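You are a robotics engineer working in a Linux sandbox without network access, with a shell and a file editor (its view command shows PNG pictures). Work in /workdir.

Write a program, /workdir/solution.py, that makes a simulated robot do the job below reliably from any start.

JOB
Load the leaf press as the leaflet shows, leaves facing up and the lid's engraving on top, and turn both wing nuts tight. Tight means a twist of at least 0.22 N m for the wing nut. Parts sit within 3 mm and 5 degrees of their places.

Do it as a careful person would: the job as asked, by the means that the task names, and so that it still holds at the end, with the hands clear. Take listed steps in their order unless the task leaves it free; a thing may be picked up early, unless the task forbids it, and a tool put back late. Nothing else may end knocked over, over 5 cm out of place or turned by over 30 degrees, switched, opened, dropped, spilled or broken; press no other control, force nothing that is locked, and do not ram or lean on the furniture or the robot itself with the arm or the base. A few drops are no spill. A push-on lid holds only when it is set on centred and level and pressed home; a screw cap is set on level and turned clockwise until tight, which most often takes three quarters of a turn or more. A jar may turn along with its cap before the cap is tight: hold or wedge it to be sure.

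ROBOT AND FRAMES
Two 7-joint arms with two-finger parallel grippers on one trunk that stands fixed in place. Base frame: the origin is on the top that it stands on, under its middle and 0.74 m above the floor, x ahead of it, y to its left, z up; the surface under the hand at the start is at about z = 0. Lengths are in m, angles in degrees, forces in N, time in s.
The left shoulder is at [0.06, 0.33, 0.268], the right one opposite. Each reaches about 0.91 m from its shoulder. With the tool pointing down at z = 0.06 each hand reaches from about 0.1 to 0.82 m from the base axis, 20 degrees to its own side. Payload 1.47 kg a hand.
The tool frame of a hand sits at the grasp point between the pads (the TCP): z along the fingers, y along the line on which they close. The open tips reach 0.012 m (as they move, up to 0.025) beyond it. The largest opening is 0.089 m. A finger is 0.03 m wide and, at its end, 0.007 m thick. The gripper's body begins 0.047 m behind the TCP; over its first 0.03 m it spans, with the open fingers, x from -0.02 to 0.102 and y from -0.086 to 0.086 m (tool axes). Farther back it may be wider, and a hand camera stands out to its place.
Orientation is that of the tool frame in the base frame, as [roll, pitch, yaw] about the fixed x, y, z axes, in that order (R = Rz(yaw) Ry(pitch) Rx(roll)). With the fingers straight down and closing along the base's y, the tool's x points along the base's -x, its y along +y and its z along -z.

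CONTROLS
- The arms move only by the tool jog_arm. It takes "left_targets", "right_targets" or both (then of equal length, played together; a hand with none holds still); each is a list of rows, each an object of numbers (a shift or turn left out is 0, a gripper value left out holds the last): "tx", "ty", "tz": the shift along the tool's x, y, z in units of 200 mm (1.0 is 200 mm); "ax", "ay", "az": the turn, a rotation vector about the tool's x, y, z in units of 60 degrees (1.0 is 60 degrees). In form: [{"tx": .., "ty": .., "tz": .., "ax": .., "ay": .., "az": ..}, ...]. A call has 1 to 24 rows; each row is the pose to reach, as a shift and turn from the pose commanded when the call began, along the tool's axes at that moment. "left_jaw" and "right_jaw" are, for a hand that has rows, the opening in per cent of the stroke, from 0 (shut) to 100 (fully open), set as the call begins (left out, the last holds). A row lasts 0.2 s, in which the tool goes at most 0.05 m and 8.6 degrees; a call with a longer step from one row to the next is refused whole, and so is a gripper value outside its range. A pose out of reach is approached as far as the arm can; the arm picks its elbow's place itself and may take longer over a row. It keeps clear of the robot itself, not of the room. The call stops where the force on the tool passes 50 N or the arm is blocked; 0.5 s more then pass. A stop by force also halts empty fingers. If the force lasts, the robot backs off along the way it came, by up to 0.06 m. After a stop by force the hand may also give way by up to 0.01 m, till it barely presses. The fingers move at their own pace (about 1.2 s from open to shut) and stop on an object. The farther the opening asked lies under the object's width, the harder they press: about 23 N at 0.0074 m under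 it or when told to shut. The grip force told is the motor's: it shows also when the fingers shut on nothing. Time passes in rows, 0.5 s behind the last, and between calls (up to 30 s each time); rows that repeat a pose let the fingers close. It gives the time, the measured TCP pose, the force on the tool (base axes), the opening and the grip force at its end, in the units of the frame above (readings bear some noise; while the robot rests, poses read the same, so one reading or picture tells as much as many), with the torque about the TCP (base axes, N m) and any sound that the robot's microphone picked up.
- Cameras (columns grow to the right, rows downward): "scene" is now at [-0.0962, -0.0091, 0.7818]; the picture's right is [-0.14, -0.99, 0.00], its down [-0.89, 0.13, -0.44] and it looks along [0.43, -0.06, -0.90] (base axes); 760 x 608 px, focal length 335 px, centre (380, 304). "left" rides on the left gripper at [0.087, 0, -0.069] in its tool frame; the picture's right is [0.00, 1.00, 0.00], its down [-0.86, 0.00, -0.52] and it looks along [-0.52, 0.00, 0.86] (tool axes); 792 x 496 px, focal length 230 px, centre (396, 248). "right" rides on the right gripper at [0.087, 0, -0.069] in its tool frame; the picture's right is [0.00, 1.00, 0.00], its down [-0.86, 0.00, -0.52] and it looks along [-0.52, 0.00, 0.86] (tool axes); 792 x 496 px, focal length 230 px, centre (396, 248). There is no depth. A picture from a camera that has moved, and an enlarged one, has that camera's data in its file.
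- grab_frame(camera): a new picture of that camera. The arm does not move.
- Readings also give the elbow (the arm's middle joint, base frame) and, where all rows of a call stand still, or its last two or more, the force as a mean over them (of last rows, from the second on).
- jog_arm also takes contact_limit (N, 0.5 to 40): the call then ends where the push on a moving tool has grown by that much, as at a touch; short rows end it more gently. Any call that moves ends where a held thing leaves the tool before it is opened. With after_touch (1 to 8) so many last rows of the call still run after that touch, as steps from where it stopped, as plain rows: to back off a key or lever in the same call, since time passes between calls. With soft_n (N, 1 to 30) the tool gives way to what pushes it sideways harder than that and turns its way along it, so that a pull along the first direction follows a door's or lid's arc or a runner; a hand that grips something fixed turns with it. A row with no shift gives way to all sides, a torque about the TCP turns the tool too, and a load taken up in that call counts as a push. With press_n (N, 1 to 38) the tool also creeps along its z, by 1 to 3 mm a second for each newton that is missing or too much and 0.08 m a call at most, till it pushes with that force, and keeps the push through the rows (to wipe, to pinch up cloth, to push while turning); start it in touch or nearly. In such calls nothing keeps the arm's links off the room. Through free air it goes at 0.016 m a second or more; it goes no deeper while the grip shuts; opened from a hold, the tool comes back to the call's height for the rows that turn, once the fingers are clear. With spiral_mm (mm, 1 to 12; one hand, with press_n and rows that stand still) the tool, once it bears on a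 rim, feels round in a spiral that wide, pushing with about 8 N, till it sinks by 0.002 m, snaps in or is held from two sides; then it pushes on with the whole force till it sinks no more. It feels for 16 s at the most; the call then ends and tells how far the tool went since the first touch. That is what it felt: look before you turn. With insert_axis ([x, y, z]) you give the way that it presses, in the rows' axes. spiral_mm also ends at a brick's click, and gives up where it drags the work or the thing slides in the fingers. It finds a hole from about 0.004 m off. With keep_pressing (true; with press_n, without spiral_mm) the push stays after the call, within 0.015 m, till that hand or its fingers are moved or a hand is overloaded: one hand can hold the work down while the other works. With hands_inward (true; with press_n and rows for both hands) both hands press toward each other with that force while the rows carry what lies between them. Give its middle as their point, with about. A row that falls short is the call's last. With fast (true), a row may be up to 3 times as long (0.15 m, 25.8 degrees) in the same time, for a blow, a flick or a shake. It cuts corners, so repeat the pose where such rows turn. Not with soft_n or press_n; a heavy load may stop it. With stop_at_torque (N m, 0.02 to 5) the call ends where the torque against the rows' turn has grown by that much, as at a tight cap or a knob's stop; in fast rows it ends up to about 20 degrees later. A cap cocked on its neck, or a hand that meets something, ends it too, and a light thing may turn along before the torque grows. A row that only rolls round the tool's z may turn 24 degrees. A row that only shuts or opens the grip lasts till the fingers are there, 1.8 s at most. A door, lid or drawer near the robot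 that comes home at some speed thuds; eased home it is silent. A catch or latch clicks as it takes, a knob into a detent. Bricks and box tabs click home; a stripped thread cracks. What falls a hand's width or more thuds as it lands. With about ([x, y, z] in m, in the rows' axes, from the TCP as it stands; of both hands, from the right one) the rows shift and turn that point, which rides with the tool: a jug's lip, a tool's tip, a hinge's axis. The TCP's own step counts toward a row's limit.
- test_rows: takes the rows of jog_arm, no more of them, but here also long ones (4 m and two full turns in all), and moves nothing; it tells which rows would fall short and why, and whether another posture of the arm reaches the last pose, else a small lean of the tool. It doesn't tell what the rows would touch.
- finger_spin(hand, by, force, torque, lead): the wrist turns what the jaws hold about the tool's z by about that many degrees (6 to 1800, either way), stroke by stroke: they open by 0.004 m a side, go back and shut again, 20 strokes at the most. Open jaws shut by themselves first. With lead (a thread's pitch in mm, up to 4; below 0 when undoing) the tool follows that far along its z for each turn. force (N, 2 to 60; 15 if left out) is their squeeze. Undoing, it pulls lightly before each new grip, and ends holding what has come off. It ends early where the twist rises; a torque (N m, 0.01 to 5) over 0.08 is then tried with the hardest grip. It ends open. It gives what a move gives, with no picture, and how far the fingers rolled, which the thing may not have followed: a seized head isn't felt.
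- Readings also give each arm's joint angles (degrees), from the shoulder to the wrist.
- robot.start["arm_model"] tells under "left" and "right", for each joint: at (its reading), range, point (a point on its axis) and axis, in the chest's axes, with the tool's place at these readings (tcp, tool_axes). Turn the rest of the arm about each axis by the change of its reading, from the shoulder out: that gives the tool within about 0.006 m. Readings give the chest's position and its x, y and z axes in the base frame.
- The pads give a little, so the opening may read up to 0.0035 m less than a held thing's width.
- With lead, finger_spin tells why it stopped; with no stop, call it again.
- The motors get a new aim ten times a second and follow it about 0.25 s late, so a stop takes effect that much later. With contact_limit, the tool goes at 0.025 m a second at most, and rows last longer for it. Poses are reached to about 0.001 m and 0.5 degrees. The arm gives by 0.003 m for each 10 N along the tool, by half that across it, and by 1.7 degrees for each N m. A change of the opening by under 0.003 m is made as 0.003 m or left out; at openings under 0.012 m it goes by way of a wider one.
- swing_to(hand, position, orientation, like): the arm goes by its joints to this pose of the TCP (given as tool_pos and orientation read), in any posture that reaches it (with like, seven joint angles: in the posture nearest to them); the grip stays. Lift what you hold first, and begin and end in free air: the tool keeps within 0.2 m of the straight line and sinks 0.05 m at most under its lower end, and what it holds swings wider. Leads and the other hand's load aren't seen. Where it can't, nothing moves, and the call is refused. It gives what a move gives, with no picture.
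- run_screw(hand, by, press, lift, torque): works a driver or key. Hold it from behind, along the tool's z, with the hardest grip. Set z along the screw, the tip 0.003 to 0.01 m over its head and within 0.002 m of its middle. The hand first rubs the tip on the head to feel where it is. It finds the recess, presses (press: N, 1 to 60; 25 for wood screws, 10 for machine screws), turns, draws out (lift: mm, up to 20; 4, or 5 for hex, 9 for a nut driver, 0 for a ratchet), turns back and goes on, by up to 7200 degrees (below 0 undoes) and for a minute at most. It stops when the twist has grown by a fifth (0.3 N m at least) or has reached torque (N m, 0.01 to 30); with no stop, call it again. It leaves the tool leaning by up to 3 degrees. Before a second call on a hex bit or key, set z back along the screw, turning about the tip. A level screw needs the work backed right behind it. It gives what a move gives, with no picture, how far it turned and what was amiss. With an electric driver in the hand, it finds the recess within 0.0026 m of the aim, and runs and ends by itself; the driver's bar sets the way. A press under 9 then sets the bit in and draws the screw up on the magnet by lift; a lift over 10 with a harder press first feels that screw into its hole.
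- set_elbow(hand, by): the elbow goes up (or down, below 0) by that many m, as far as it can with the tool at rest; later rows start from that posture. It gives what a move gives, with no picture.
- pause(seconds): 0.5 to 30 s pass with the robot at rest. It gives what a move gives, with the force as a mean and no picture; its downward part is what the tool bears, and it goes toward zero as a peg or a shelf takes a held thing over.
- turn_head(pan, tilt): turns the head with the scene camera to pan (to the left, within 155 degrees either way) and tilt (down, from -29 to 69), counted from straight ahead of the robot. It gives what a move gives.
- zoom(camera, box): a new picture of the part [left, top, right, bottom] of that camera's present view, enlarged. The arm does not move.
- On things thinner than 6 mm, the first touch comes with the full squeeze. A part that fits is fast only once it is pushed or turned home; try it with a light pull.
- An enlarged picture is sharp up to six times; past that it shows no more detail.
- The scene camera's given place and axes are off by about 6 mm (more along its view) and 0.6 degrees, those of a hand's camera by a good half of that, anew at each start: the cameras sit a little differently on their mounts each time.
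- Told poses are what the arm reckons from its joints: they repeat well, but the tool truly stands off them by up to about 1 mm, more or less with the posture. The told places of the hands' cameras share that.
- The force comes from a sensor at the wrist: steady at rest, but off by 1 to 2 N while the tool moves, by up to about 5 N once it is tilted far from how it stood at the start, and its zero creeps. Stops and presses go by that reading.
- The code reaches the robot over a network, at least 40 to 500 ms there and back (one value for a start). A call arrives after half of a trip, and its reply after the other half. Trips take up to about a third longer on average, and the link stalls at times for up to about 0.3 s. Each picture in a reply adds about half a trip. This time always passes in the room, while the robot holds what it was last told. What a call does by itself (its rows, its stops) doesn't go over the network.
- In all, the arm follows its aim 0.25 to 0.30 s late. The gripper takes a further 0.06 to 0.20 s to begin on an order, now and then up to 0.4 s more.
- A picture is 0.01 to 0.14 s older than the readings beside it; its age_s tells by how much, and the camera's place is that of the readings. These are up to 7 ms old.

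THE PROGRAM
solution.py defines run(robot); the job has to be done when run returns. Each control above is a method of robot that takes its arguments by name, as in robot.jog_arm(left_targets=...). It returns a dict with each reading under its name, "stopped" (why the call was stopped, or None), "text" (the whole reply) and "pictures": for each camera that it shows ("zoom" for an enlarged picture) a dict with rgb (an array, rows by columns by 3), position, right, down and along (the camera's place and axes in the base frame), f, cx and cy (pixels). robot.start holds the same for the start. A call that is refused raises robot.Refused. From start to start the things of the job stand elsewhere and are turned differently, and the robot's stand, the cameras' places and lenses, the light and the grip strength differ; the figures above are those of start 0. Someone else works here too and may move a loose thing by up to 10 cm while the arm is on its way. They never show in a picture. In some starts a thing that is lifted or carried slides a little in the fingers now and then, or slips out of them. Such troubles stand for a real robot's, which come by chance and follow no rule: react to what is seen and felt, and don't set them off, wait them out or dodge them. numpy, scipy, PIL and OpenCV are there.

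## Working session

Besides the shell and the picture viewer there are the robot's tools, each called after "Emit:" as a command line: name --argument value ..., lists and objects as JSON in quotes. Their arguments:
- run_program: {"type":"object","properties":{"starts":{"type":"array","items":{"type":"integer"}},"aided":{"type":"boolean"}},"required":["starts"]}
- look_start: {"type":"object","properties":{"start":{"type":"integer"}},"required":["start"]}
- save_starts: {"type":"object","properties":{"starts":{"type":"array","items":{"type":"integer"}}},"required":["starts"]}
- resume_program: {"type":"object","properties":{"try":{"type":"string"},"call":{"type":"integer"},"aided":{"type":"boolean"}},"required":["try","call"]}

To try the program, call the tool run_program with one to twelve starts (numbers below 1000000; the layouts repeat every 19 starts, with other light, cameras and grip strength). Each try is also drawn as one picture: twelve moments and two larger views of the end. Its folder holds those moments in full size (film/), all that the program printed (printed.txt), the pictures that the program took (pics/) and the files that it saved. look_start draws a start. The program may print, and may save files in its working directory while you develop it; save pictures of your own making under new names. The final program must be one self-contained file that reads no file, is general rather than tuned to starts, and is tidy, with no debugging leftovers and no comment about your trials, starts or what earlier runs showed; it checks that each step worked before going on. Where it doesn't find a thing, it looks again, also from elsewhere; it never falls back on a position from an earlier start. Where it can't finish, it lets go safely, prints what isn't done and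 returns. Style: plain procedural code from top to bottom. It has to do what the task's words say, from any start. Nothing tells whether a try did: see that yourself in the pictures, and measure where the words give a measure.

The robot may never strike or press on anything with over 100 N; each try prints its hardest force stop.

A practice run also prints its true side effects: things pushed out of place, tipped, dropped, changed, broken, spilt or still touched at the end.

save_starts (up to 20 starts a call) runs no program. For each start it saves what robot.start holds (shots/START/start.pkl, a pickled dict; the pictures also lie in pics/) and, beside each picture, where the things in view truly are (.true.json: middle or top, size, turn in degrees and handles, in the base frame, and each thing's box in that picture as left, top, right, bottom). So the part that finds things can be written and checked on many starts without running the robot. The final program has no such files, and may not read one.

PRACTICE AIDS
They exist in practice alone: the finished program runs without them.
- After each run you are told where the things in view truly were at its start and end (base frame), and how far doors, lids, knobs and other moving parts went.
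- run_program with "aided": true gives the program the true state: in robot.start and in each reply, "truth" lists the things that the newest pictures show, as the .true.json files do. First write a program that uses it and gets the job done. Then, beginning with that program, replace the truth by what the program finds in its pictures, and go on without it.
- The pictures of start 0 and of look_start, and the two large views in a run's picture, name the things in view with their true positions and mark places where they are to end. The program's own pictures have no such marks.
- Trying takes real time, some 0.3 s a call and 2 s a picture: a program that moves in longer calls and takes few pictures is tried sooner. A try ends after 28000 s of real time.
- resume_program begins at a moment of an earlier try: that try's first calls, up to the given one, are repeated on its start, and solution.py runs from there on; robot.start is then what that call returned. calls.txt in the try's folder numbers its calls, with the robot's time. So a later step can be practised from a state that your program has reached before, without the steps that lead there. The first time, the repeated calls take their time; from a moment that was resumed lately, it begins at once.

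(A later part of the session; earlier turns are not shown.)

```bash
cd /workdir/my; cat parts/g_move.py parts/h_stock.py
```

```text
# ---------------------------------------------------------------- moving the arms

class Trouble(Exception):
    """A step didn't work out."""


def control(name, **arguments):
    try:
        reply = getattr(state["robot"], name)(**arguments)
    except state["robot"].Refused as refusal:
        raise Trouble(f"{name} was refused: {refusal}") from None
    state.update((key, value) for key, value in reply.items() if key.startswith(tuple(SIDE)))
    return reply


def pointing_down(at, yaw, tilt=0, roll=0):
    """A tool pose. Its camera side faces away from the yaw's direction, and a tilt raises that side."""
    return {"at": np.array(at, float), "axes": turn("z", yaw) @ turn("y", 180 + tilt) @ turn("x", roll)}


def yaw_of(pose):
    return heading(pose["axes"][:, 1]) - 90


def offset(pose, shift):
    return dict(pose, at=pose["at"] + shift)


def backed_off(pose, distance):
    return offset(pose, -distance * pose["axes"][:, 2])


def from_shoulder(hand, at):
    """Distance and bearing of a place from the hand's shoulder, seen from above."""
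    way = at[:2] - SHOULDER[hand]
    return np.hypot(*way), heading(way)


def wrist_angle(hand, pose):
    """About where the arm's last joint stands at a pose, in the usual posture."""
    return SIDE[hand] * wrap(yaw_of(pose) - from_shoulder(hand, pose["at"])[1] - 180)


def path(hand, goals, stride=0.04, angle=7.5):
    """Poses through the goals. The wrist turns the way that its joint allows; near the shoulder the way curves round it."""
    start, wrist, poses = tool(hand), state[hand + "_joint angles"][6], []
    for goal in goals:
        ends = np.array([[*from_shoulder(hand, pose["at"]), pose["at"][2]] for pose in (start, goal)])
        spin = wrap(yaw_of(goal) - yaw_of(start))
        wrist += SIDE[hand] * (spin - ends[1, 1] + ends[0, 1])
        if abs(wrist) > 180:
            spin, wrist = spin - SIDE[hand] * np.sign(wrist) * 360, wrap(wrist)
        lean = Rotation.from_matrix(start["axes"].T @ turn("z", -spin) @ goal["axes"]).as_rotvec()
        curved = ends[:, 0].min() < 0.3
        length = np.linalg.norm((ends[1] - ends[0]) * [1, np.radians(ends[:, 0].max()), 1] if curved else goal["at"] - start["at"])
        if length < 0.001 and abs(spin) + np.degrees(np.linalg.norm(lean)) < 0.5 and goal is not goals[-1]:
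            continue
        rolls = length < 0.002 and np.linalg.norm(lean) < 0.01 and goal["axes"][2, 2] < -0.9998
        count = int(max(length / stride, np.hypot(spin, np.degrees(np.linalg.norm(lean))) / (max(angle, 18) if rolls else angle))) + 1
        for part in np.arange(1, count + 1) / count:
            radius, bearing, height = ends[0] + part * (ends[1] - ends[0])
            at = np.r_[SHOULDER[hand], height] + turn("z", bearing)[:, 0] * radius if curved else start["at"] + part * (goal["at"] - start["at"])
            poses.append({"at": at, "axes": turn("z", part * spin) @ start["axes"] @ Rotation.from_rotvec(part * lean).as_matrix()})
        start = goal
    return poses


def rows(hand, poses):
    start, last, result = tool(hand), np.zeros(3), []
    for pose in poses:
        spin = Rotation.from_matrix(start["axes"].T @ pose["axes"]).as_rotvec(degrees=True)
        last = min(spin, spin * (1 - 360 / max(np.linalg.norm(spin), 1)), key=lambda way: np.linalg.norm(way - last))
        result.append(dict(zip(("tx", "ty", "tz", "ax", "ay", "az"), np.r_[to_local(start, pose["at"]) / 0.2, last / 60].tolist())))
    return {hand + "_targets": result}


def jog(hand, poses, opening=None, **options):
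    """Plays the poses as rows and tells why they were stopped, if they were."""
    if opening is not None:
        options[hand + "_jaw"] = float(np.clip(100 * opening / FULL_OPENING, 0, 100))
    return control("jog_arm", **rows(hand, poses), **options)["stopped"]


def reachable(hand, goals):
    poses = path(hand, goals, 0.2, 45)
    return len(poses) <= 24 and "every row is in reach" in control("test_rows", **rows(hand, poses))["text"]


def move(hand, goals, opening=None):
    for way in (goals, goals[-1:]):
        poses = path(hand, way) + goals[-1:] * 2
        for part in np.array_split(poses, (len(poses) + 23) // 24):
            stop = jog(hand, part, opening)
            if stop:
                raise Trouble(f"the {hand} arm was stopped: {stop}")
        if np.linalg.norm(tool(hand)["at"] - goals[-1]["at"]) < 0.004:
            return
    raise Trouble(f"the {hand} arm fell short")


def route(hand, goal, height=CARRY_HEIGHT, start=None):
    """Goals that lead up, across and down to a pose. Wide turns are made well short of the leaflet."""
    start = start or tool(hand)
    above = [offset(pose, UP * max(height - pose["at"][2], 0)) for pose in (start, goal)]
    turning = abs(wrap(yaw_of(goal) - yaw_of(start))) > 25
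    drawn_back = [offset(pose, [min(state["turning_line"] - pose["at"][0], 0), 0, 0]) for pose in above] if turning else []
    return [above[0], *drawn_back, above[1], goal]


def travel(hand, goal, opening=None, height=CARRY_HEIGHT):
    goals = route(hand, goal, height)
    if goals[0]["at"][2] > tool(hand)["at"][2] + 0.003:
        move(hand, goals[:1])
    move(hand, goals[1:], opening)


def align(hand, pose, tolerance=0.00035):
    """Corrects the small error with which a pose is reached."""
    for _ in range(5):
        here = tool(hand)
        if np.hypot(*(here["at"] - pose["at"])[:2]) < tolerance and abs(wrap(yaw_of(here) - yaw_of(pose))) < 600 * tolerance:
            return
        jog(hand, path(hand, [pose]) + [pose] * 4)


def feel(hand, shift, limit, stride=0.001):
    """Moves straight on by shift, in short rows, till the push grows by limit. Tells whether it touched."""
    start = tool(hand)
    count = min(int(np.linalg.norm(shift) / stride) + 1, 24)
    return bool(jog(hand, [offset(start, shift * part / count) for part in range(1, count + 1)], contact_limit=limit))


def set_jaws(hand, opening):
    jog(hand, [tool(hand)], opening)
    return state[hand + "_opening"]


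def park(hand):
    """Takes the hand aside, high up, and puts the arm into its usual posture."""
    pose = pointing_down([0.3, 0.42, 0.34] if hand == "left" else [0.2, -0.68, 0.34], 90 * SIDE[hand])
    if np.linalg.norm(tool(hand)["at"] - pose["at"]) < 0.01:
        return
    travel(hand, pose, height=0.15)
    like = [-SIDE[hand] * from_shoulder(hand, pose["at"])[1], -10, 0, 130, 0, 60, wrist_angle(hand, pose)]
    control("swing_to", hand=hand, position=pose["at"].tolist(), like=[float(angle) for angle in like],
            orientation=Rotation.from_matrix(pose["axes"]).as_euler("xyz", degrees=True).tolist())


def use(hand):
    park("left" if hand == "right" else "right")
    return hand


def hands_for(at):
    """The hands that may reach a place, the better one first. Close to its shoulder an arm is cramped."""
    distance = {hand: from_shoulder(hand, at)[0] for hand in SIDE}
    hands = sorted(SIDE, key=lambda hand: distance[hand] if distance[hand] > 0.2 else 0.7)
    return hands[:1] + [hand for hand in hands[1:] if distance[hand] < 0.76]


# ---------------------------------------------------------------- room for the gripper

def fingertip(opening):
    """How far the fingertips reach beyond the TCP at an opening."""
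    return np.interp(opening, [0, 0.013, 0.022, 0.036, 0.053, 0.071, 0.089], [0.0243, 0.0252, 0.0253, 0.0245, 0.0223, 0.0185, 0.0125])


def floor_height(points):
    on_board = np.all(np.abs(to_local(state["board"], points)[..., :2]) < (BOARD_WIDTH / 2, BOARD_LENGTH / 2), -1)
    return on_board * BOARD_TOP


def riser_places():
    return from_local(state["board"], [(x, y, RISER_TOP - BOARD_TOP) for x in (-0.098, 0, 0.098) for y in (-0.212, 0.212)])


def bolt_tips(press):
    return from_local(press, [(end * BOLT_SPACING / 2, 0, BOLT_HEIGHT - THICK["base"]) for end in (-1, 1)])


def top_points(thing):
    """Points on what a thing shows from above. A plate's or washer's place is the middle of its top face."""
    if thing["kind"] == "nut":
        return from_local(thing, NUT[:, :3])
    if thing["kind"] == "washer":
        spots = grid(np.zeros(3), WASHER_SIZE / 2, WASHER_SIZE / 8).reshape(-1, 3)
        return from_local(thing, spots[np.linalg.norm(spots, axis=1) <= WASHER_SIZE / 2])
    points = from_local(thing, grid(np.zeros(3), (LENGTH / 2, WIDTH / 2), 0.0045).reshape(-1, 3))
    if thing["kind"] == "base":
        return np.r_[points + UP * state["stack"], grid(np.zeros(3), 0.003, 0.003).reshape(-1, 3) + bolt_tips(thing)[0],
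                     grid(np.zeros(3), 0.003, 0.003).reshape(-1, 3) + bolt_tips(thing)[1]]
    return points


def obstacles(near, without=None):
    """Points on all that stands about a place: things, risers, pegs, the leaflet, the robot's feet and the floor."""
    board, leaflet = state["board"], state["leaflet"]
    parts = [top_points(thing) for thing in state["things"] if thing is not without]
    bar = grid(np.zeros(3), (0.02, 0.005), 0.005).reshape(-1, 3) @ board["axes"].T
    parts += [place + bar + end * board["axes"][:, 1] for place in riser_places() for end in (-0.045, 0.045)]
    parts += [grid(from_local(board, [-0.095, y, 0.009]), 0.005, 0.005).reshape(-1, 3) for y in (-0.026, 0.026)]
    parts.append(from_local(leaflet, [(0.364 * z, y, z) for z in np.arange(0, 0.27, 0.008) for y in np.arange(-0.5, 0.7, 0.01)]))
    parts += [np.r_[foot, z] + turn("z", angle)[:, 0] * radius for foot, radius, z in
              ((SHOULDER["left"], 0.045, 0.3), (SHOULDER["right"], 0.045, 0.3), ((0, 0), 0.03, 0.7)) for angle in range(0, 360, 15)]
    for floor in (grid(near * [1, 1, 0], 0.06, 0.002).reshape(-1, 3), grid(near * [1, 1, 0], 0.16, 0.02).reshape(-1, 3)):
        parts.append(floor + np.outer(floor_height(floor), UP))
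    points = np.vstack(parts)
    return points[np.hypot(*(points - near)[:, :2].T) < 0.3]


def room(pose, points, opening, width=0.0, margin=0.002):
    """How much farther the gripper could go along its z (below 0: it is too deep) while closing from opening to width."""
    x, y, z = to_local(pose, points).T
    y, tip = np.abs(y), fingertip(width)
    boxes = [(-0.015, 0.015, width / 2, opening / 2 + thick, tip - rise) for thick, rise in ((0.007, 0), (0.011, 0.018), (0.016, 0.042), (0.03, 0.052))]
    boxes += [(-0.025, 0.025, 0, opening / 2 + 0.04, -0.044), (-0.04, 0.105, 0, 0.05, -0.044), (-0.055, 0.125, 0, 0.055, -0.075)]
    return min(np.min(z[(x > back - margin) & (x < front + margin) & (y > inner - margin) & (y < outer + margin)], initial=1) - end
               for back, front, inner, outer, end in boxes)


# ---------------------------------------------------------------- looking

def photo(hand, box=None):
    """A picture from a hand's camera, or of a part of its view, once the arm has settled."""
    if state.get("settled") != (hand, state[hand + "_joint angles"]):
        control("pause", seconds=0.8)
        state["settled"] = (hand, state[hand + "_joint angles"])
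    reply = control("grab_frame", camera=hand) if box is None else control("zoom", camera=hand, box=[float(edge) for edge in box])
    return make_view(hand, *reply["pictures"].values())


def close_up(hand, point, half):
    """An enlarged picture that shows about half a metre's fraction either side of a point."""
    pose, (axes, f, centre) = tool(hand), state["lens"][hand]
    view = {"hand": hand, "f": f, "centre": centre, "told_at": from_local(pose, state["camera"][hand]), "told_axes": pose["axes"] @ axes}
    corners = project(view, grid(point, half, half).reshape(-1, 3))
    size = centre * np.clip(np.max(np.ptp(corners, axis=0) / centre) / 2, 1 / 6, 1)
    middle = np.clip((corners.min(0) + corners.max(0)) / 2, size, 2 * centre - size)
    return photo(hand, np.r_[middle - size, middle + size])


def with_eye_at(hand, eye, yaw):
    pose = pointing_down(eye, yaw)
    return offset(pose, -pose["axes"] @ state["camera"][hand])


def go_to_first(hand, poses, opening=None):
    """Travels to the first of these poses that is clear and in reach."""
    tried = 0
    for pose in poses:
        if from_shoulder(hand, pose["at"])[0] > 0.22 and room(pose, obstacles(pose["at"]), FULL_OPENING, margin=0.01) > 0.015:
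            if reachable(hand, route(hand, pose)):
                return travel(hand, pose, opening)
            tried += 1
            if tried > 25:
                break
    raise Trouble(f"the {hand} hand can't get where it would look from")


def look_down_on(hand, point, height, behind=0.0, avoid=(), yaws=range(0, 360, 30)):
    """Brings the camera as nearly over a point as it can, or so far past it, away from the places to avoid."""
    options, yaw_now = [], yaw_of(tool(hand))
    for yaw in yaws:
        for shift in grid(np.zeros(3), 0.5 * height, height / 8).reshape(-1, 3):
            eye = point + UP * height + shift - behind * turn("z", yaw)[:, 0]
            pose = with_eye_at(hand, eye, yaw)
            ahead = (point - eye) @ pose["axes"][:, 0] / height
            if -0.55 < ahead < 0.06 and all(np.linalg.norm(eye - other) > 0.36 * height for other in avoid):
                options.append((np.linalg.norm(shift) + 0.0002 * abs(wrist_angle(hand, pose)) + 0.0002 * abs(wrap(yaw - yaw_now)), pose))
    go_to_first(hand, [pose for _, pose in sorted(options, key=lambda option: option[0])])


# ---------------------------------------------------------------- where things are

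def loose(kind):
    return [thing for thing in state["things"] if thing["kind"] == kind]


def forget(thing):
    state["things"] = [other for other in state["things"] if other is not thing]


def lost(thing):
    forget(thing)
    return Trouble(f"the {thing['kind']} isn't where it was")


def level(at, axes):
    return {"at": np.array(at, float), "axes": turn("z", heading(axes[:, 0]))}


def lean_of(thing):
    return np.degrees(np.arccos(np.clip(thing["axes"][2, 2], -1, 1)))


def stack_top():
    return offset(loose("base")[0], UP * state["stack"])


def gap_to(plate, point):
    """How far a point lies outside a plate, seen from above."""
    return np.linalg.norm(np.maximum(np.abs(to_local(level(plate["at"], plate["axes"]), point)[:2]) - (LENGTH / 2, WIDTH / 2), 0))


def overviews():
    """Views of the whole table, from one place after another."""
    middle = state["board"]["at"][1] if "board" in state else -0.15
    for hand, x, y, z, yaw in (("right", 0.42, -0.04, 0.46, 180), ("left", 0.42, 0.12, 0.46, 180),
                               ("right", 0.27, 0.0, 0.42, -90), ("left", 0.24, 0.08, 0.42, 90), ("right", 0.36, -0.15, 0.42, 180)):
        pose = with_eye_at(use(hand), [x, middle + y, z], yaw)
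        if reachable(hand, route(hand, pose)):
            travel(hand, pose, FULL_OPENING)
            views = [photo(hand)]
            width, height = 2 * views[0]["centre"]
            boxes = [np.array([left, top, left + 0.38, top + 0.38]) * [width, height, width, height] for left in (0.13, 0.49) for top in (0, 0.24)]
            yield views + [photo(hand, box) for box in boxes]


def find_leaflet(views):
    """The line along which the leaflet stands: the nearest long white edge beyond the board."""
    best = (0.3, level(state["board"]["at"] * [1, 1, 0] + [0.17, 0, 0], np.eye(3)))
    for yaw in np.arange(-6, 6.1, 0.5):
        frame = level(state["board"]["at"] * [1, 1, 0] + [0.21, 0, 0], turn("z", yaw))
        points = from_local(frame, grid(np.zeros(3), (0.055, 0.12), 0.001))
        white = colour_masks(top_view(views, points))["plain"].mean(1)
        for index in range(10, len(white) - 6):
            score = white[index:index + 6].mean() - white[index - 10:index - 1].mean() - 0.004 * index
            if score > best[0]:
                best = (score, dict(frame, at=points[index, points.shape[1] // 2]))
    return best[1]


def on_ground(views, place):
    """Whether mostly board or wood lies round a place, short of the leaflet and off the robot's feet."""
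    masks = colour_masks(top_view(views, grid(place, 0.034, 0.002)))
    ground = np.maximum(masks["teal"], 2 * masks["wood"]) > 0.5
    feet = [np.hypot(*(place[:2] - foot)) for foot in (*SHOULDER.values(), (0, 0))]
    return ground.mean() > 0.42 and min(feet) > 0.085 and to_local(state["leaflet"], place)[0] < -0.005


def sightings(views, kind):
    """What may be a thing of this kind in views of the whole table, the likeliest first."""
    middle, half = state["board"]["at"] * [1, 1, 0] - [0.035, 0, 0], (0.24, 0.44)
    on_lid = [stack_top()] if state["top"] == "lid" and loose("base") else []
    if kind == "nut":
        found = find_nut_spots(views, middle + 0.012 * UP, half)
        found += [spot for lid in on_lid for spot in find_nut_spots(views, lid["at"] + 0.008 * UP, 0.1)
                  if gap_to(lid, spot["at"]) == 0 and np.linalg.norm(spot["at"] - lid["at"]) < 0.055]
        return sorted((spot for spot in found if on_ground(views, spot["at"])), key=lambda spot: -spot["score"])[:6]
    if kind == "washer":
        found = find_washers(views, middle + 0.02 * UP, half)
        found += [spot for lid in on_lid for spot in find_washers(views, lid["at"] + WASHER_THICK * UP, 0.1) if gap_to(lid, spot["at"]) == 0]
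        return sorted((spot for spot in found if spot["score"] > 0.55 and on_ground(views, spot["at"])), key=lambda spot: -spot["score"])
    found = []
    for height in (0.022, 0.06):
        if height not in views[0]:
            views[0][height] = find_plates(views, middle + height * UP, half)
        found += [plate for plate in views[0][height] if plate["kind"] == (state["top"] if kind == "base" else kind)
                  and to_local(state["leaflet"], plate["at"])[0] < 0]
    return [dict(plate, kind=kind) for plate in sorted(found, key=lambda plate: -plate["score"])]


def is_known(thing, eye):
    """Whether a sighting is only another look at something already noted."""
    def seen_at(point):
        return eye + (point - eye) * (thing["at"][2] - eye[2]) / (point[2] - eye[2])

    for other in state["things"]:
        distance = np.linalg.norm(seen_at(other["at"]) - thing["at"])
        if other["kind"] == thing["kind"] and distance < 0.02:
            return True
        if thing["kind"] in ("nut", "washer"):
            if other["kind"] == "washer" and distance < 0.017:
                return True
            if other["kind"] == "base" and min(np.linalg.norm(seen_at(tip - drop * UP) - thing["at"])
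                                               for tip in bolt_tips(other) for drop in (0, 0.01, 0.02, 0.03)) < 0.017:
                return True
    return False


def take_stock():
    """Looks over the table till every part that is still needed has been found."""
    def missing():
        return [kind for kind in dict.fromkeys(state["needed"]) if len(loose(kind)) < state["needed"].count(kind)]

    if not missing():
        return
    for views in overviews():
        state["board"] = find_board(views) or state["board"]
        if "seen" not in state["leaflet"]:
            state["leaflet"] = dict(find_leaflet(views), seen=True)
        for kind in missing():
            for thing in sightings(views, kind):
                if kind in missing() and not is_known(thing, camera(views[0])["at"]):
                    state["things"].append(thing)
                    try:
                        if kind in ("base", "nut"):
                            examine(use(hands_for(thing["at"])[0]), thing)
                    except Trouble:
                        forget(thing)
        if not missing():
            return
    raise Trouble("can't find: " + ", ".join(missing()))


def examine(hand, thing):
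    """Measures a thing's pose from close by. A thing that isn't there is forgotten."""
    {"base": examine_press, "washer": examine_washer, "nut": examine_nut}.get(thing["kind"], examine_plate)(hand, thing)


def plate_in_view(hand, plate, kind, rest, yaws=range(0, 360, 30)):
    """Looks at the place of a plate and returns its pose, or None. One that is nearly level and at a resting height is taken to be so."""
    look_down_on(hand, plate["at"], 0.23, 0.05, yaws=yaws)
    views = [close_up(hand, plate["at"], 0.13)]
    for found in sorted(find_plates(views, plate["at"], 0.16), key=lambda found: np.linalg.norm(found["at"] - plate["at"])):
        if found["kind"] == kind and np.linalg.norm(found["at"] - plate["at"]) < 0.045:
            shape = outline(LENGTH, WIDTH)
            found = fit_outline(views, found, shape, (0.009, 0.005, 0.003, 0.0015), (0.02, 0.02, 0.015, 0.1, 0.1, 0.2))
            height = min(rest, key=lambda height: abs(height - found["at"][2]))
            if lean_of(found) < 4 and abs(height - found["at"][2]) < 0.0055:
                found = level(np.r_[found["at"][:2], height], found["axes"])
                found = fit_outline(views, found, shape, (0.003, 0.0015), (0.005, 0.005, 1e-7, 1e-7, 1e-7, 0.1))
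            if found["support"] > 0.25:
                return {"at": found["at"], "axes": found["axes"]}
    return None


def examine_plate(hand, plate):
    found = plate_in_view(hand, plate, plate["kind"], THICK[plate["kind"]] + np.array([0, BOARD_TOP, RISER_TOP]))
    if found is None:
        raise lost(plate)
    plate.update(found)


def examine_press(hand, press):
    """Finds the press by the outline of its top plate, and exactly by the tips of its free bolts."""
    rest = THICK["base"] + state["stack"] + np.array([0, BOARD_TOP])
    guess = dict(press, at=np.r_[press["at"][:2], rest[int(floor_height(press["at"]) > 0)]])
    top = plate_in_view(hand, guess, state["top"], rest, [90 * SIDE[hand] + change for change in (0, -45, 45)])
    if top is None:
        raise lost(press)
    if top["axes"][1, 0] < 0:
        top["axes"] = top["axes"] @ turn("z", 180)
    press.update(at=top["at"] - state["stack"] * top["axes"][:, 2], axes=top["axes"], seen_by=hand)
    tips = bolt_tips(press)
    free = [end for end in (0, 1) if end not in state["nuts_on"]]
    found = [find_bolt(close_up(hand, tips[end], 0.012), tips[end], 0.006) for end in free]
    if any(tip is None for tip in found) or len(found) == 2 and abs(np.linalg.norm(found[1] - found[0]) - BOLT_SPACING) > 0.003:
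        raise lost(press)
    if len(found) == 2:
        press["axes"] = turn("z", heading(found[1] - found[0]) - heading(tips[1] - tips[0])) @ press["axes"]
    if found:
        press["at"] = press["at"] + np.mean(found - bolt_tips(press)[free], 0)


def washer_in_view(hand, place):
    """Looks straight down at a place and returns the pose of the washer there, or None."""
    look_down_on(hand, place, 0.17)
    views = [close_up(hand, place, 0.03)]
    found = [washer for washer in find_washers(views, place, 0.03) if washer["score"] > 0.45]
    if not found:
        return None
    rim = np.array([(WASHER_SIZE / 2 * x, WASHER_SIZE / 2 * y, 0, x, y, 0) for x, y, _ in (turn("z", angle)[:, 0] for angle in range(0, 360, 6))])
    found = fit_outline(views, found[0], rim, (0.0015, 0.0008), (0.003, 0.003, 1e-7, 1e-7, 1e-7, 1e-7))
    return {"at": found["at"], "axes": np.eye(3)}


def examine_washer(hand, washer):
    pegs = from_local(state["board"], [(-0.095, y, 0.009) for y in (-0.026, 0.026)])
    if washer["at"][2] < 0.04:
        on_peg = np.hypot(*(pegs - washer["at"])[:, :2].T).min() < 0.012
        washer["at"] = np.r_[washer["at"][:2], (pegs[0, 2] if on_peg else floor_height(washer["at"])) + WASHER_THICK]
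    found = washer_in_view(hand, washer["at"])
    if found is None:
        raise lost(washer)
    washer.update(found)


def nut_in_view(hand, place, floors):
    """Looks at a place from three sides and returns the pose of the nut there, or None."""
    views = []
    for _ in range(3):
        look_down_on(hand, place, 0.25, avoid=[camera(view)["at"] for view in views])
        views.append(close_up(hand, place, 0.04))
    found = fit_nut(views, place, floors)
    lowest = top_points(found)[:, 2].min()
    rest = min(floors, key=lambda height: abs(height - lowest))
    return offset(found, UP * (rest - lowest if abs(rest - lowest) < 0.003 else 0)) if found["score"] > 35 else None


def examine_nut(hand, nut):
    heights = floor_height(grid(nut["at"], 0.022, 0.022)) if nut["at"][2] < 0.045 else stack_top()["at"][2:]
    found = nut_in_view(hand, np.r_[nut["at"][:2], heights.mean() + 0.007], (heights.min(), heights.max()))
    if found is None or any(np.linalg.norm(other["at"] - found["at"]) < 0.012 for other in state["things"] if other is not nut):
        raise lost(nut)
    nut.update(found)


def prepare(hand):
    """Balances the colours of a hand's camera and finds how it sits, from the plates on that hand's side."""
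    for eye in ((0.42, -0.19, 0.46), (0.42, -0.05, 0.46), (0.4, -0.3, 0.46)):
        pose = with_eye_at(use(hand), np.add(eye, (0, 0.15 if hand == "left" else 0, 0)), 180)
        if not reachable(hand, route(hand, pose)):
            continue
        travel(hand, pose, FULL_OPENING)
        view = photo(hand)
        balance_colours(view)
        board = find_board([view])
        if board is None:
            continue
        state.update(board=board, turning_line=board["at"][0] + 0.03, leaflet=level(board["at"] * [1, 1, 0] + [0.17, 0, 0], np.eye(3)))
        places = riser_places()[(SIDE[hand] + 1) // 2::2]
        plates = [dict(plate, at=np.r_[plate["at"][:2], RISER_TOP + THICK[plate["kind"]]])
                  for plate in find_plates([view], places[1] + 0.006 * UP, (0.17, 0.14))
                  if plate["kind"] != "base" and np.hypot(*(places - plate["at"])[:, :2].T).min() < 0.02]
        if len(plates) < 2:
            continue
        views = []
        for x, y, z, yaw in ((0.03, 0, 0.26, 180), (0.05, -0.1, 0.26, 90), (0.03, 0.07, 0.26, 25),
                             (0.03, -0.02, 0.14, 25), (0.07, 0.05, 0.14, 90), (0.03, -0.08, 0.14, 180)):
            travel(hand, pointing_down(np.r_[places[1, :2] + [x, y * SIDE[hand]], z], yaw * SIDE[hand]))
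            views.append(photo(hand))
        if calibrate(views, plates) > 0.3:
            return
    raise Trouble(f"can't find the board and its plates with the {hand} camera")
```

```bash
cd /workdir/my; cat parts/i_handle.py
```

```text
# ---------------------------------------------------------------- picking up and setting down

def first_in_reach(hand, options, tries=30):
    """The first option whose poses, one after the other, the arm can reach from where it is."""
    for option in options[:tries]:
        goals = []
        for pose in option["poses"]:
            goals += route(hand, pose, start=goals[-1] if goals else None)
        if reachable(hand, goals):
            return option
    return None


def by_cost(options):
    return sorted(options, key=lambda option: option["cost"])


def descend(hand, pose):
    """Comes down to just short of a pose, watching for a touch, and lines up there."""
    if jog(hand, path(hand, [backed_off(pose, 0.03), backed_off(pose, 0.006)]), contact_limit=6):
        raise Trouble(f"the {hand} hand met something on its way down")
    align(hand, backed_off(pose, 0.006), 0.001)


def hover_over(pose):
    above = backed_off(pose, 0.03)
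    return offset(above, UP * max(CARRY_HEIGHT - above["at"][2], 0))


def pick(hand, thing, grip):
    """Takes a thing. A grip tells the pose, the opening before, the width expected, the squeeze and whether the floor is close."""
    pose, way = grip["poses"][0], grip["poses"][0]["axes"][:, 2]
    travel(hand, hover_over(pose), grip["opening"])
    if thing["kind"] in THICK:
        top = offset(thing, UP * state["stack"] * (thing["kind"] == "base"))
        view, shape = photo(hand), outline(LENGTH, WIDTH)
        shape = shape[to_local(pose, from_local(top, shape[:, :3]))[:, 0] > 0]
        if support(view, fit_outline([view], top, shape, (0.003,), (0.002, 0.002, 0.001, 0.01, 0.01, 0.02)), shape, 0.002) < 0.3:
            raise Trouble(f"the {thing['kind']} has moved")
    descend(hand, pose)
    growth = fingertip(max(grip["squeeze"], 0.02)) - fingertip(grip["opening"])
    depth = (pose["at"] - tool(hand)["at"]) @ way
    if feel(hand, way * (depth + (growth + 0.002 if grip["on_floor"] else 0)), 3):
        short = (pose["at"] - tool(hand)["at"]) @ way
        if short > 0.002:
            raise Trouble(f"a finger came down on the {thing['kind']} or beside it")
        jog(hand, [backed_off(tool(hand), growth + 0.0008)] * 4)
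    state["held"] = {"hand": hand, "thing": thing, "back": tool(hand), "opening": grip["opening"]}
    width = set_jaws(hand, grip["squeeze"])
    if not grip["least"] < width < grip["width"] + 0.003 or not still_held():
        set_jaws(hand, grip["opening"])
        state["held"] = None
        raise Trouble(f"the fingers missed the {thing['kind']}")
    pose = tool(hand)
    state["held"].update(at=to_local(pose, thing["at"]) * [1, 0, 1], axes=pose["axes"].T @ thing["axes"])


def still_held():
    hand = state["held"]["hand"]
    return state[hand + "_gripper_force"] > 1 and state[hand + "_opening"] > 0.0015


def held_thing():
    """The held thing as it stands now."""
    held, pose = state["held"], tool(state["held"]["hand"])
    return dict(held["thing"], at=from_local(pose, held["at"]), axes=pose["axes"] @ held["axes"])


def tool_for(place):
    """The tool's pose that brings the held thing to a place."""
    axes = place["axes"] @ state["held"]["axes"].T
    return {"at": place["at"] - axes @ state["held"]["at"], "axes": axes}


def carry(hand, pose, height=CARRY_HEIGHT):
    travel(hand, pose, height=height)
    if not still_held():
        raise Trouble(f"the {state['held']['thing']['kind']} slipped out")


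def release(hand):
    held = state["held"]
    held["thing"].update(held_thing())
    set_jaws(hand, held["opening"])
    state["held"] = None
    move(hand, [backed_off(tool(hand), 0.03)])


def set_down(hand, pose, height=CARRY_HEIGHT):
    """Carries the held thing over a place, lowers it till it touches and lets go."""
    above = offset(pose, UP * max(height - pose["at"][2], 0.008))
    carry(hand, above, above["at"][2])
    if not jog(hand, path(hand, [offset(pose, 0.008 * UP)]), contact_limit=6):
        feel(hand, -0.014 * UP, 3)
    jog(hand, [offset(tool(hand), 0.0005 * UP)] * 2)
    release(hand)


def low_carry(hand, pose):
    """The least height at which the hand and what it holds pass over everything on the way to a pose."""
    start, thing = tool(hand), held_thing()
    load = to_local(start, top_points(thing))
    bottom = thing["at"][2] - THICK["base"] if thing["kind"] == "base" else top_points(thing)[:, 2].min()
    points = np.r_[obstacles(start["at"], state["held"]["thing"]), obstacles(pose["at"], state["held"]["thing"])]
    points = points[(points[:, 2] < 0.1) & (to_local(state["leaflet"], points)[:, 0] < 0)]
    height = max(start["at"][2], pose["at"][2]) + 0.005
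    for step in path(hand, route(hand, pose, height), 0.01, 5):
        local = to_local(step, points)[:, :2]
        under = np.all((local > load[:, :2].min(0) - 0.008) & (local < load[:, :2].max(0) + 0.008), 1)
        height = max(height, start["at"][2] + np.max(points[under, 2], initial=0) - bottom + 0.005,
                     step["at"][2] - room(step, points, state["held"]["opening"], margin=0.008) + 0.005)
    return height


def recover():
    """After a mishap: puts back what is still in the fingers, and gets the hands off the table."""
    held = state["held"]
    if held:
        try:
            if still_held():
                set_down(held["hand"], held["back"])
        except Trouble:
            if still_held():
                raise
    if state["held"]:
        forget(held["thing"])
        state["held"] = None
    for hand in SIDE:
        if tool(hand)["at"][2] < CARRY_HEIGHT - 0.005:
            set_jaws(hand, max(state[hand + "_opening"], 0.03))
            move(hand, [hover_over(tool(hand))])


def plate_grips(hand, plate):
    """Grips across a plate's width that leave room for the gripper and the plate's near end in view."""
    kind, points, options = plate["kind"], obstacles(plate["at"], plate), []
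    depth = THICK[kind] + (-0.003 if kind == "base" else 0.002)
    for flip in (0, 180):
        for along in (0, -0.02, 0.02, -0.04, 0.04):
            for tilt in (0, 12, 24, 34):
                axes = plate["axes"] @ turn("z", flip) @ turn("y", 180 + tilt)
                tips = from_local(plate, [along, 0, 0.008 * np.sin(np.radians(tilt)) - depth])
                pose = backed_off({"at": tips, "axes": axes}, fingertip(WIDTH))
                spare = room(pose, points, 0.068, WIDTH) - 0.0008
                pose = backed_off(pose, max(-spare, 0))
                end = max(to_local(pose, from_local(plate, [(-0.1, 0, -0.012), (0.1, 0, -0.012)])) - state["camera"][hand], key=lambda end: end[0])
                if depth + spare > 0.0035 and (kind == "base" or end[0] < 0.17 * end[2]):
                    options.append({"poses": [pose], "opening": 0.068, "width": WIDTH, "least": 0.044 if kind == "felt" else 0.05,
                                    "squeeze": 0.047 if kind == "felt" else 0.052, "on_floor": spare < 0.001,
                                    "cost": abs(along) / 0.02 + tilt / 10 + abs(wrist_angle(hand, pose)) / 150 - min(spare, 0) / 0.002})
    return by_cost(options)


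def nut_grip(hand, nut, points, yaw, tilt, roll, shift):
    """The deepest grip on a nut with the tool turned so, or None if the nut wouldn't stay between the pads."""
    pose = pointing_down(nut["at"], yaw, tilt, roll)
    x, y, z = to_local(pose, top_points(nut)).T
    width = np.ptp(y)
    opening = width + 0.011
    pose["at"] = from_local(pose, [shift, (y.max() + y.min()) / 2, z.max() + 0.001 - fingertip(width)])
    spare = room(pose, points, opening, width - 0.002, 0.0015) - 0.0004
    pose = backed_off(pose, max(-spare, 0))
    local = to_local(pose, top_points(nut))
    local = local[(np.abs(local[:, 0]) < 0.013) & (local[:, 2] < fingertip(width) - 0.0005)]
    if len(local) < 30 or np.ptp(local[:, 1]) < 0.6 * width:
        return None
    sides = local[local[:, 1] > local[:, 1].max() - 0.0007], local[local[:, 1] < local[:, 1].min() + 0.0007]
    bite = min(fingertip(width) - side[:, 2].min() for side in sides)
    slant = np.degrees(np.arctan2(np.linalg.norm((sides[0][:, None] - sides[1])[..., ::2], axis=2).min(), np.ptp(local[:, 1])))
    if bite < 0.001 or slant > 24:
        return None
    return {"poses": [pose], "opening": opening, "width": width + 0.002, "least": 0.0025, "squeeze": 0.0, "on_floor": spare < 0.002,
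            "cost": slant / 12 - min(bite, 0.005) / 0.002 + (abs(tilt) + abs(roll)) / 25 + abs(wrist_angle(hand, pose)) / 300}


def pinches(nut, points):
    """Grips of the left hand on a lying nut's wing tips, with the camera on the wings' side: from these it can be stood up."""
    if not 65 < lean_of(nut) < 124:
        return []
    yaw = heading(nut["axes"][:, 0]) + 90
    yaw += 180 * (turn("z", yaw)[:, 0] @ nut["axes"][:, 2] > 0)
    grips = [nut_grip("left", nut, points, yaw, 0, roll, shift) for shift in (0.0095, 0.007) for roll in (0, -12, 12)]
    return by_cost([dict(grip, least=0.031) for grip in grips if grip and grip["width"] > 0.033])


def move_nut(nut, keep_clear):
    """Lays a nut on a free spot of the board, turned so that it is easy to stand up from there."""
    points, span = obstacles(nut["at"], nut), heading(nut["axes"][:, 0])
    for hand in hands_for(nut["at"]):
        grips = [nut_grip(hand, nut, points, span + change, tilt, roll, shift) for change in range(0, 360, 15)
                 for tilt, roll in ((0, 0), (18, 0), (-10, 0), (0, 15), (0, -15), (30, 0)) for shift in (0, -0.006, 0.006)]
        grips = by_cost([dict(grip, cost=grip["cost"] + state["random"].uniform(0, 0.3)) for grip in grips if grip])
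        grip = grips and first_in_reach(use(hand), grips, 60)
        if grip:
            break
    else:
        raise Trouble("neither hand can get at a wing nut")
    pick(hand, nut, grip)
    points = np.r_[obstacles(state["board"]["at"], nut), keep_clear]
    spots = from_local(state["board"], grid(np.zeros(3), (0.12, 0.2), 0.01).reshape(-1, 3))
    clear = KDTree(points[points[:, 2] > 0.012, :2]).query(spots[:, :2])[0]
    rise, options = nut["at"][2] - top_points(nut)[:, 2].min(), []
    for spot in spots[np.argsort(0.05 * np.linalg.norm(spots - state["board"]["at"], axis=1) - np.minimum(clear, 0.06))[:60:4]]:
        points = np.r_[obstacles(spot, nut), keep_clear]
        for wings in range(0, 360, 30):
            place = dict(nut, at=spot + rise * UP, axes=turn("z", wings - heading(nut["axes"][:, 2])) @ nut["axes"])
            pose = tool_for(place)
            if room(offset(pose, 0.009 * UP), points, grip["opening"], margin=0.006) > 0:
                later = room(pointing_down(spot + 0.03 * UP, wings + 180), points, 0.046, margin=0.01) > 0
                options.append({"poses": [pose], "cost": len(options) / 60 + abs(wrap(wings + 60)) / 180 + 2 * (not later)})
    option = first_in_reach(hand, by_cost(options))
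    if option is None:
        raise Trouble("there is no room to lay a wing nut down")
    set_down(hand, option["poses"][0], low_carry(hand, option["poses"][0]))
```

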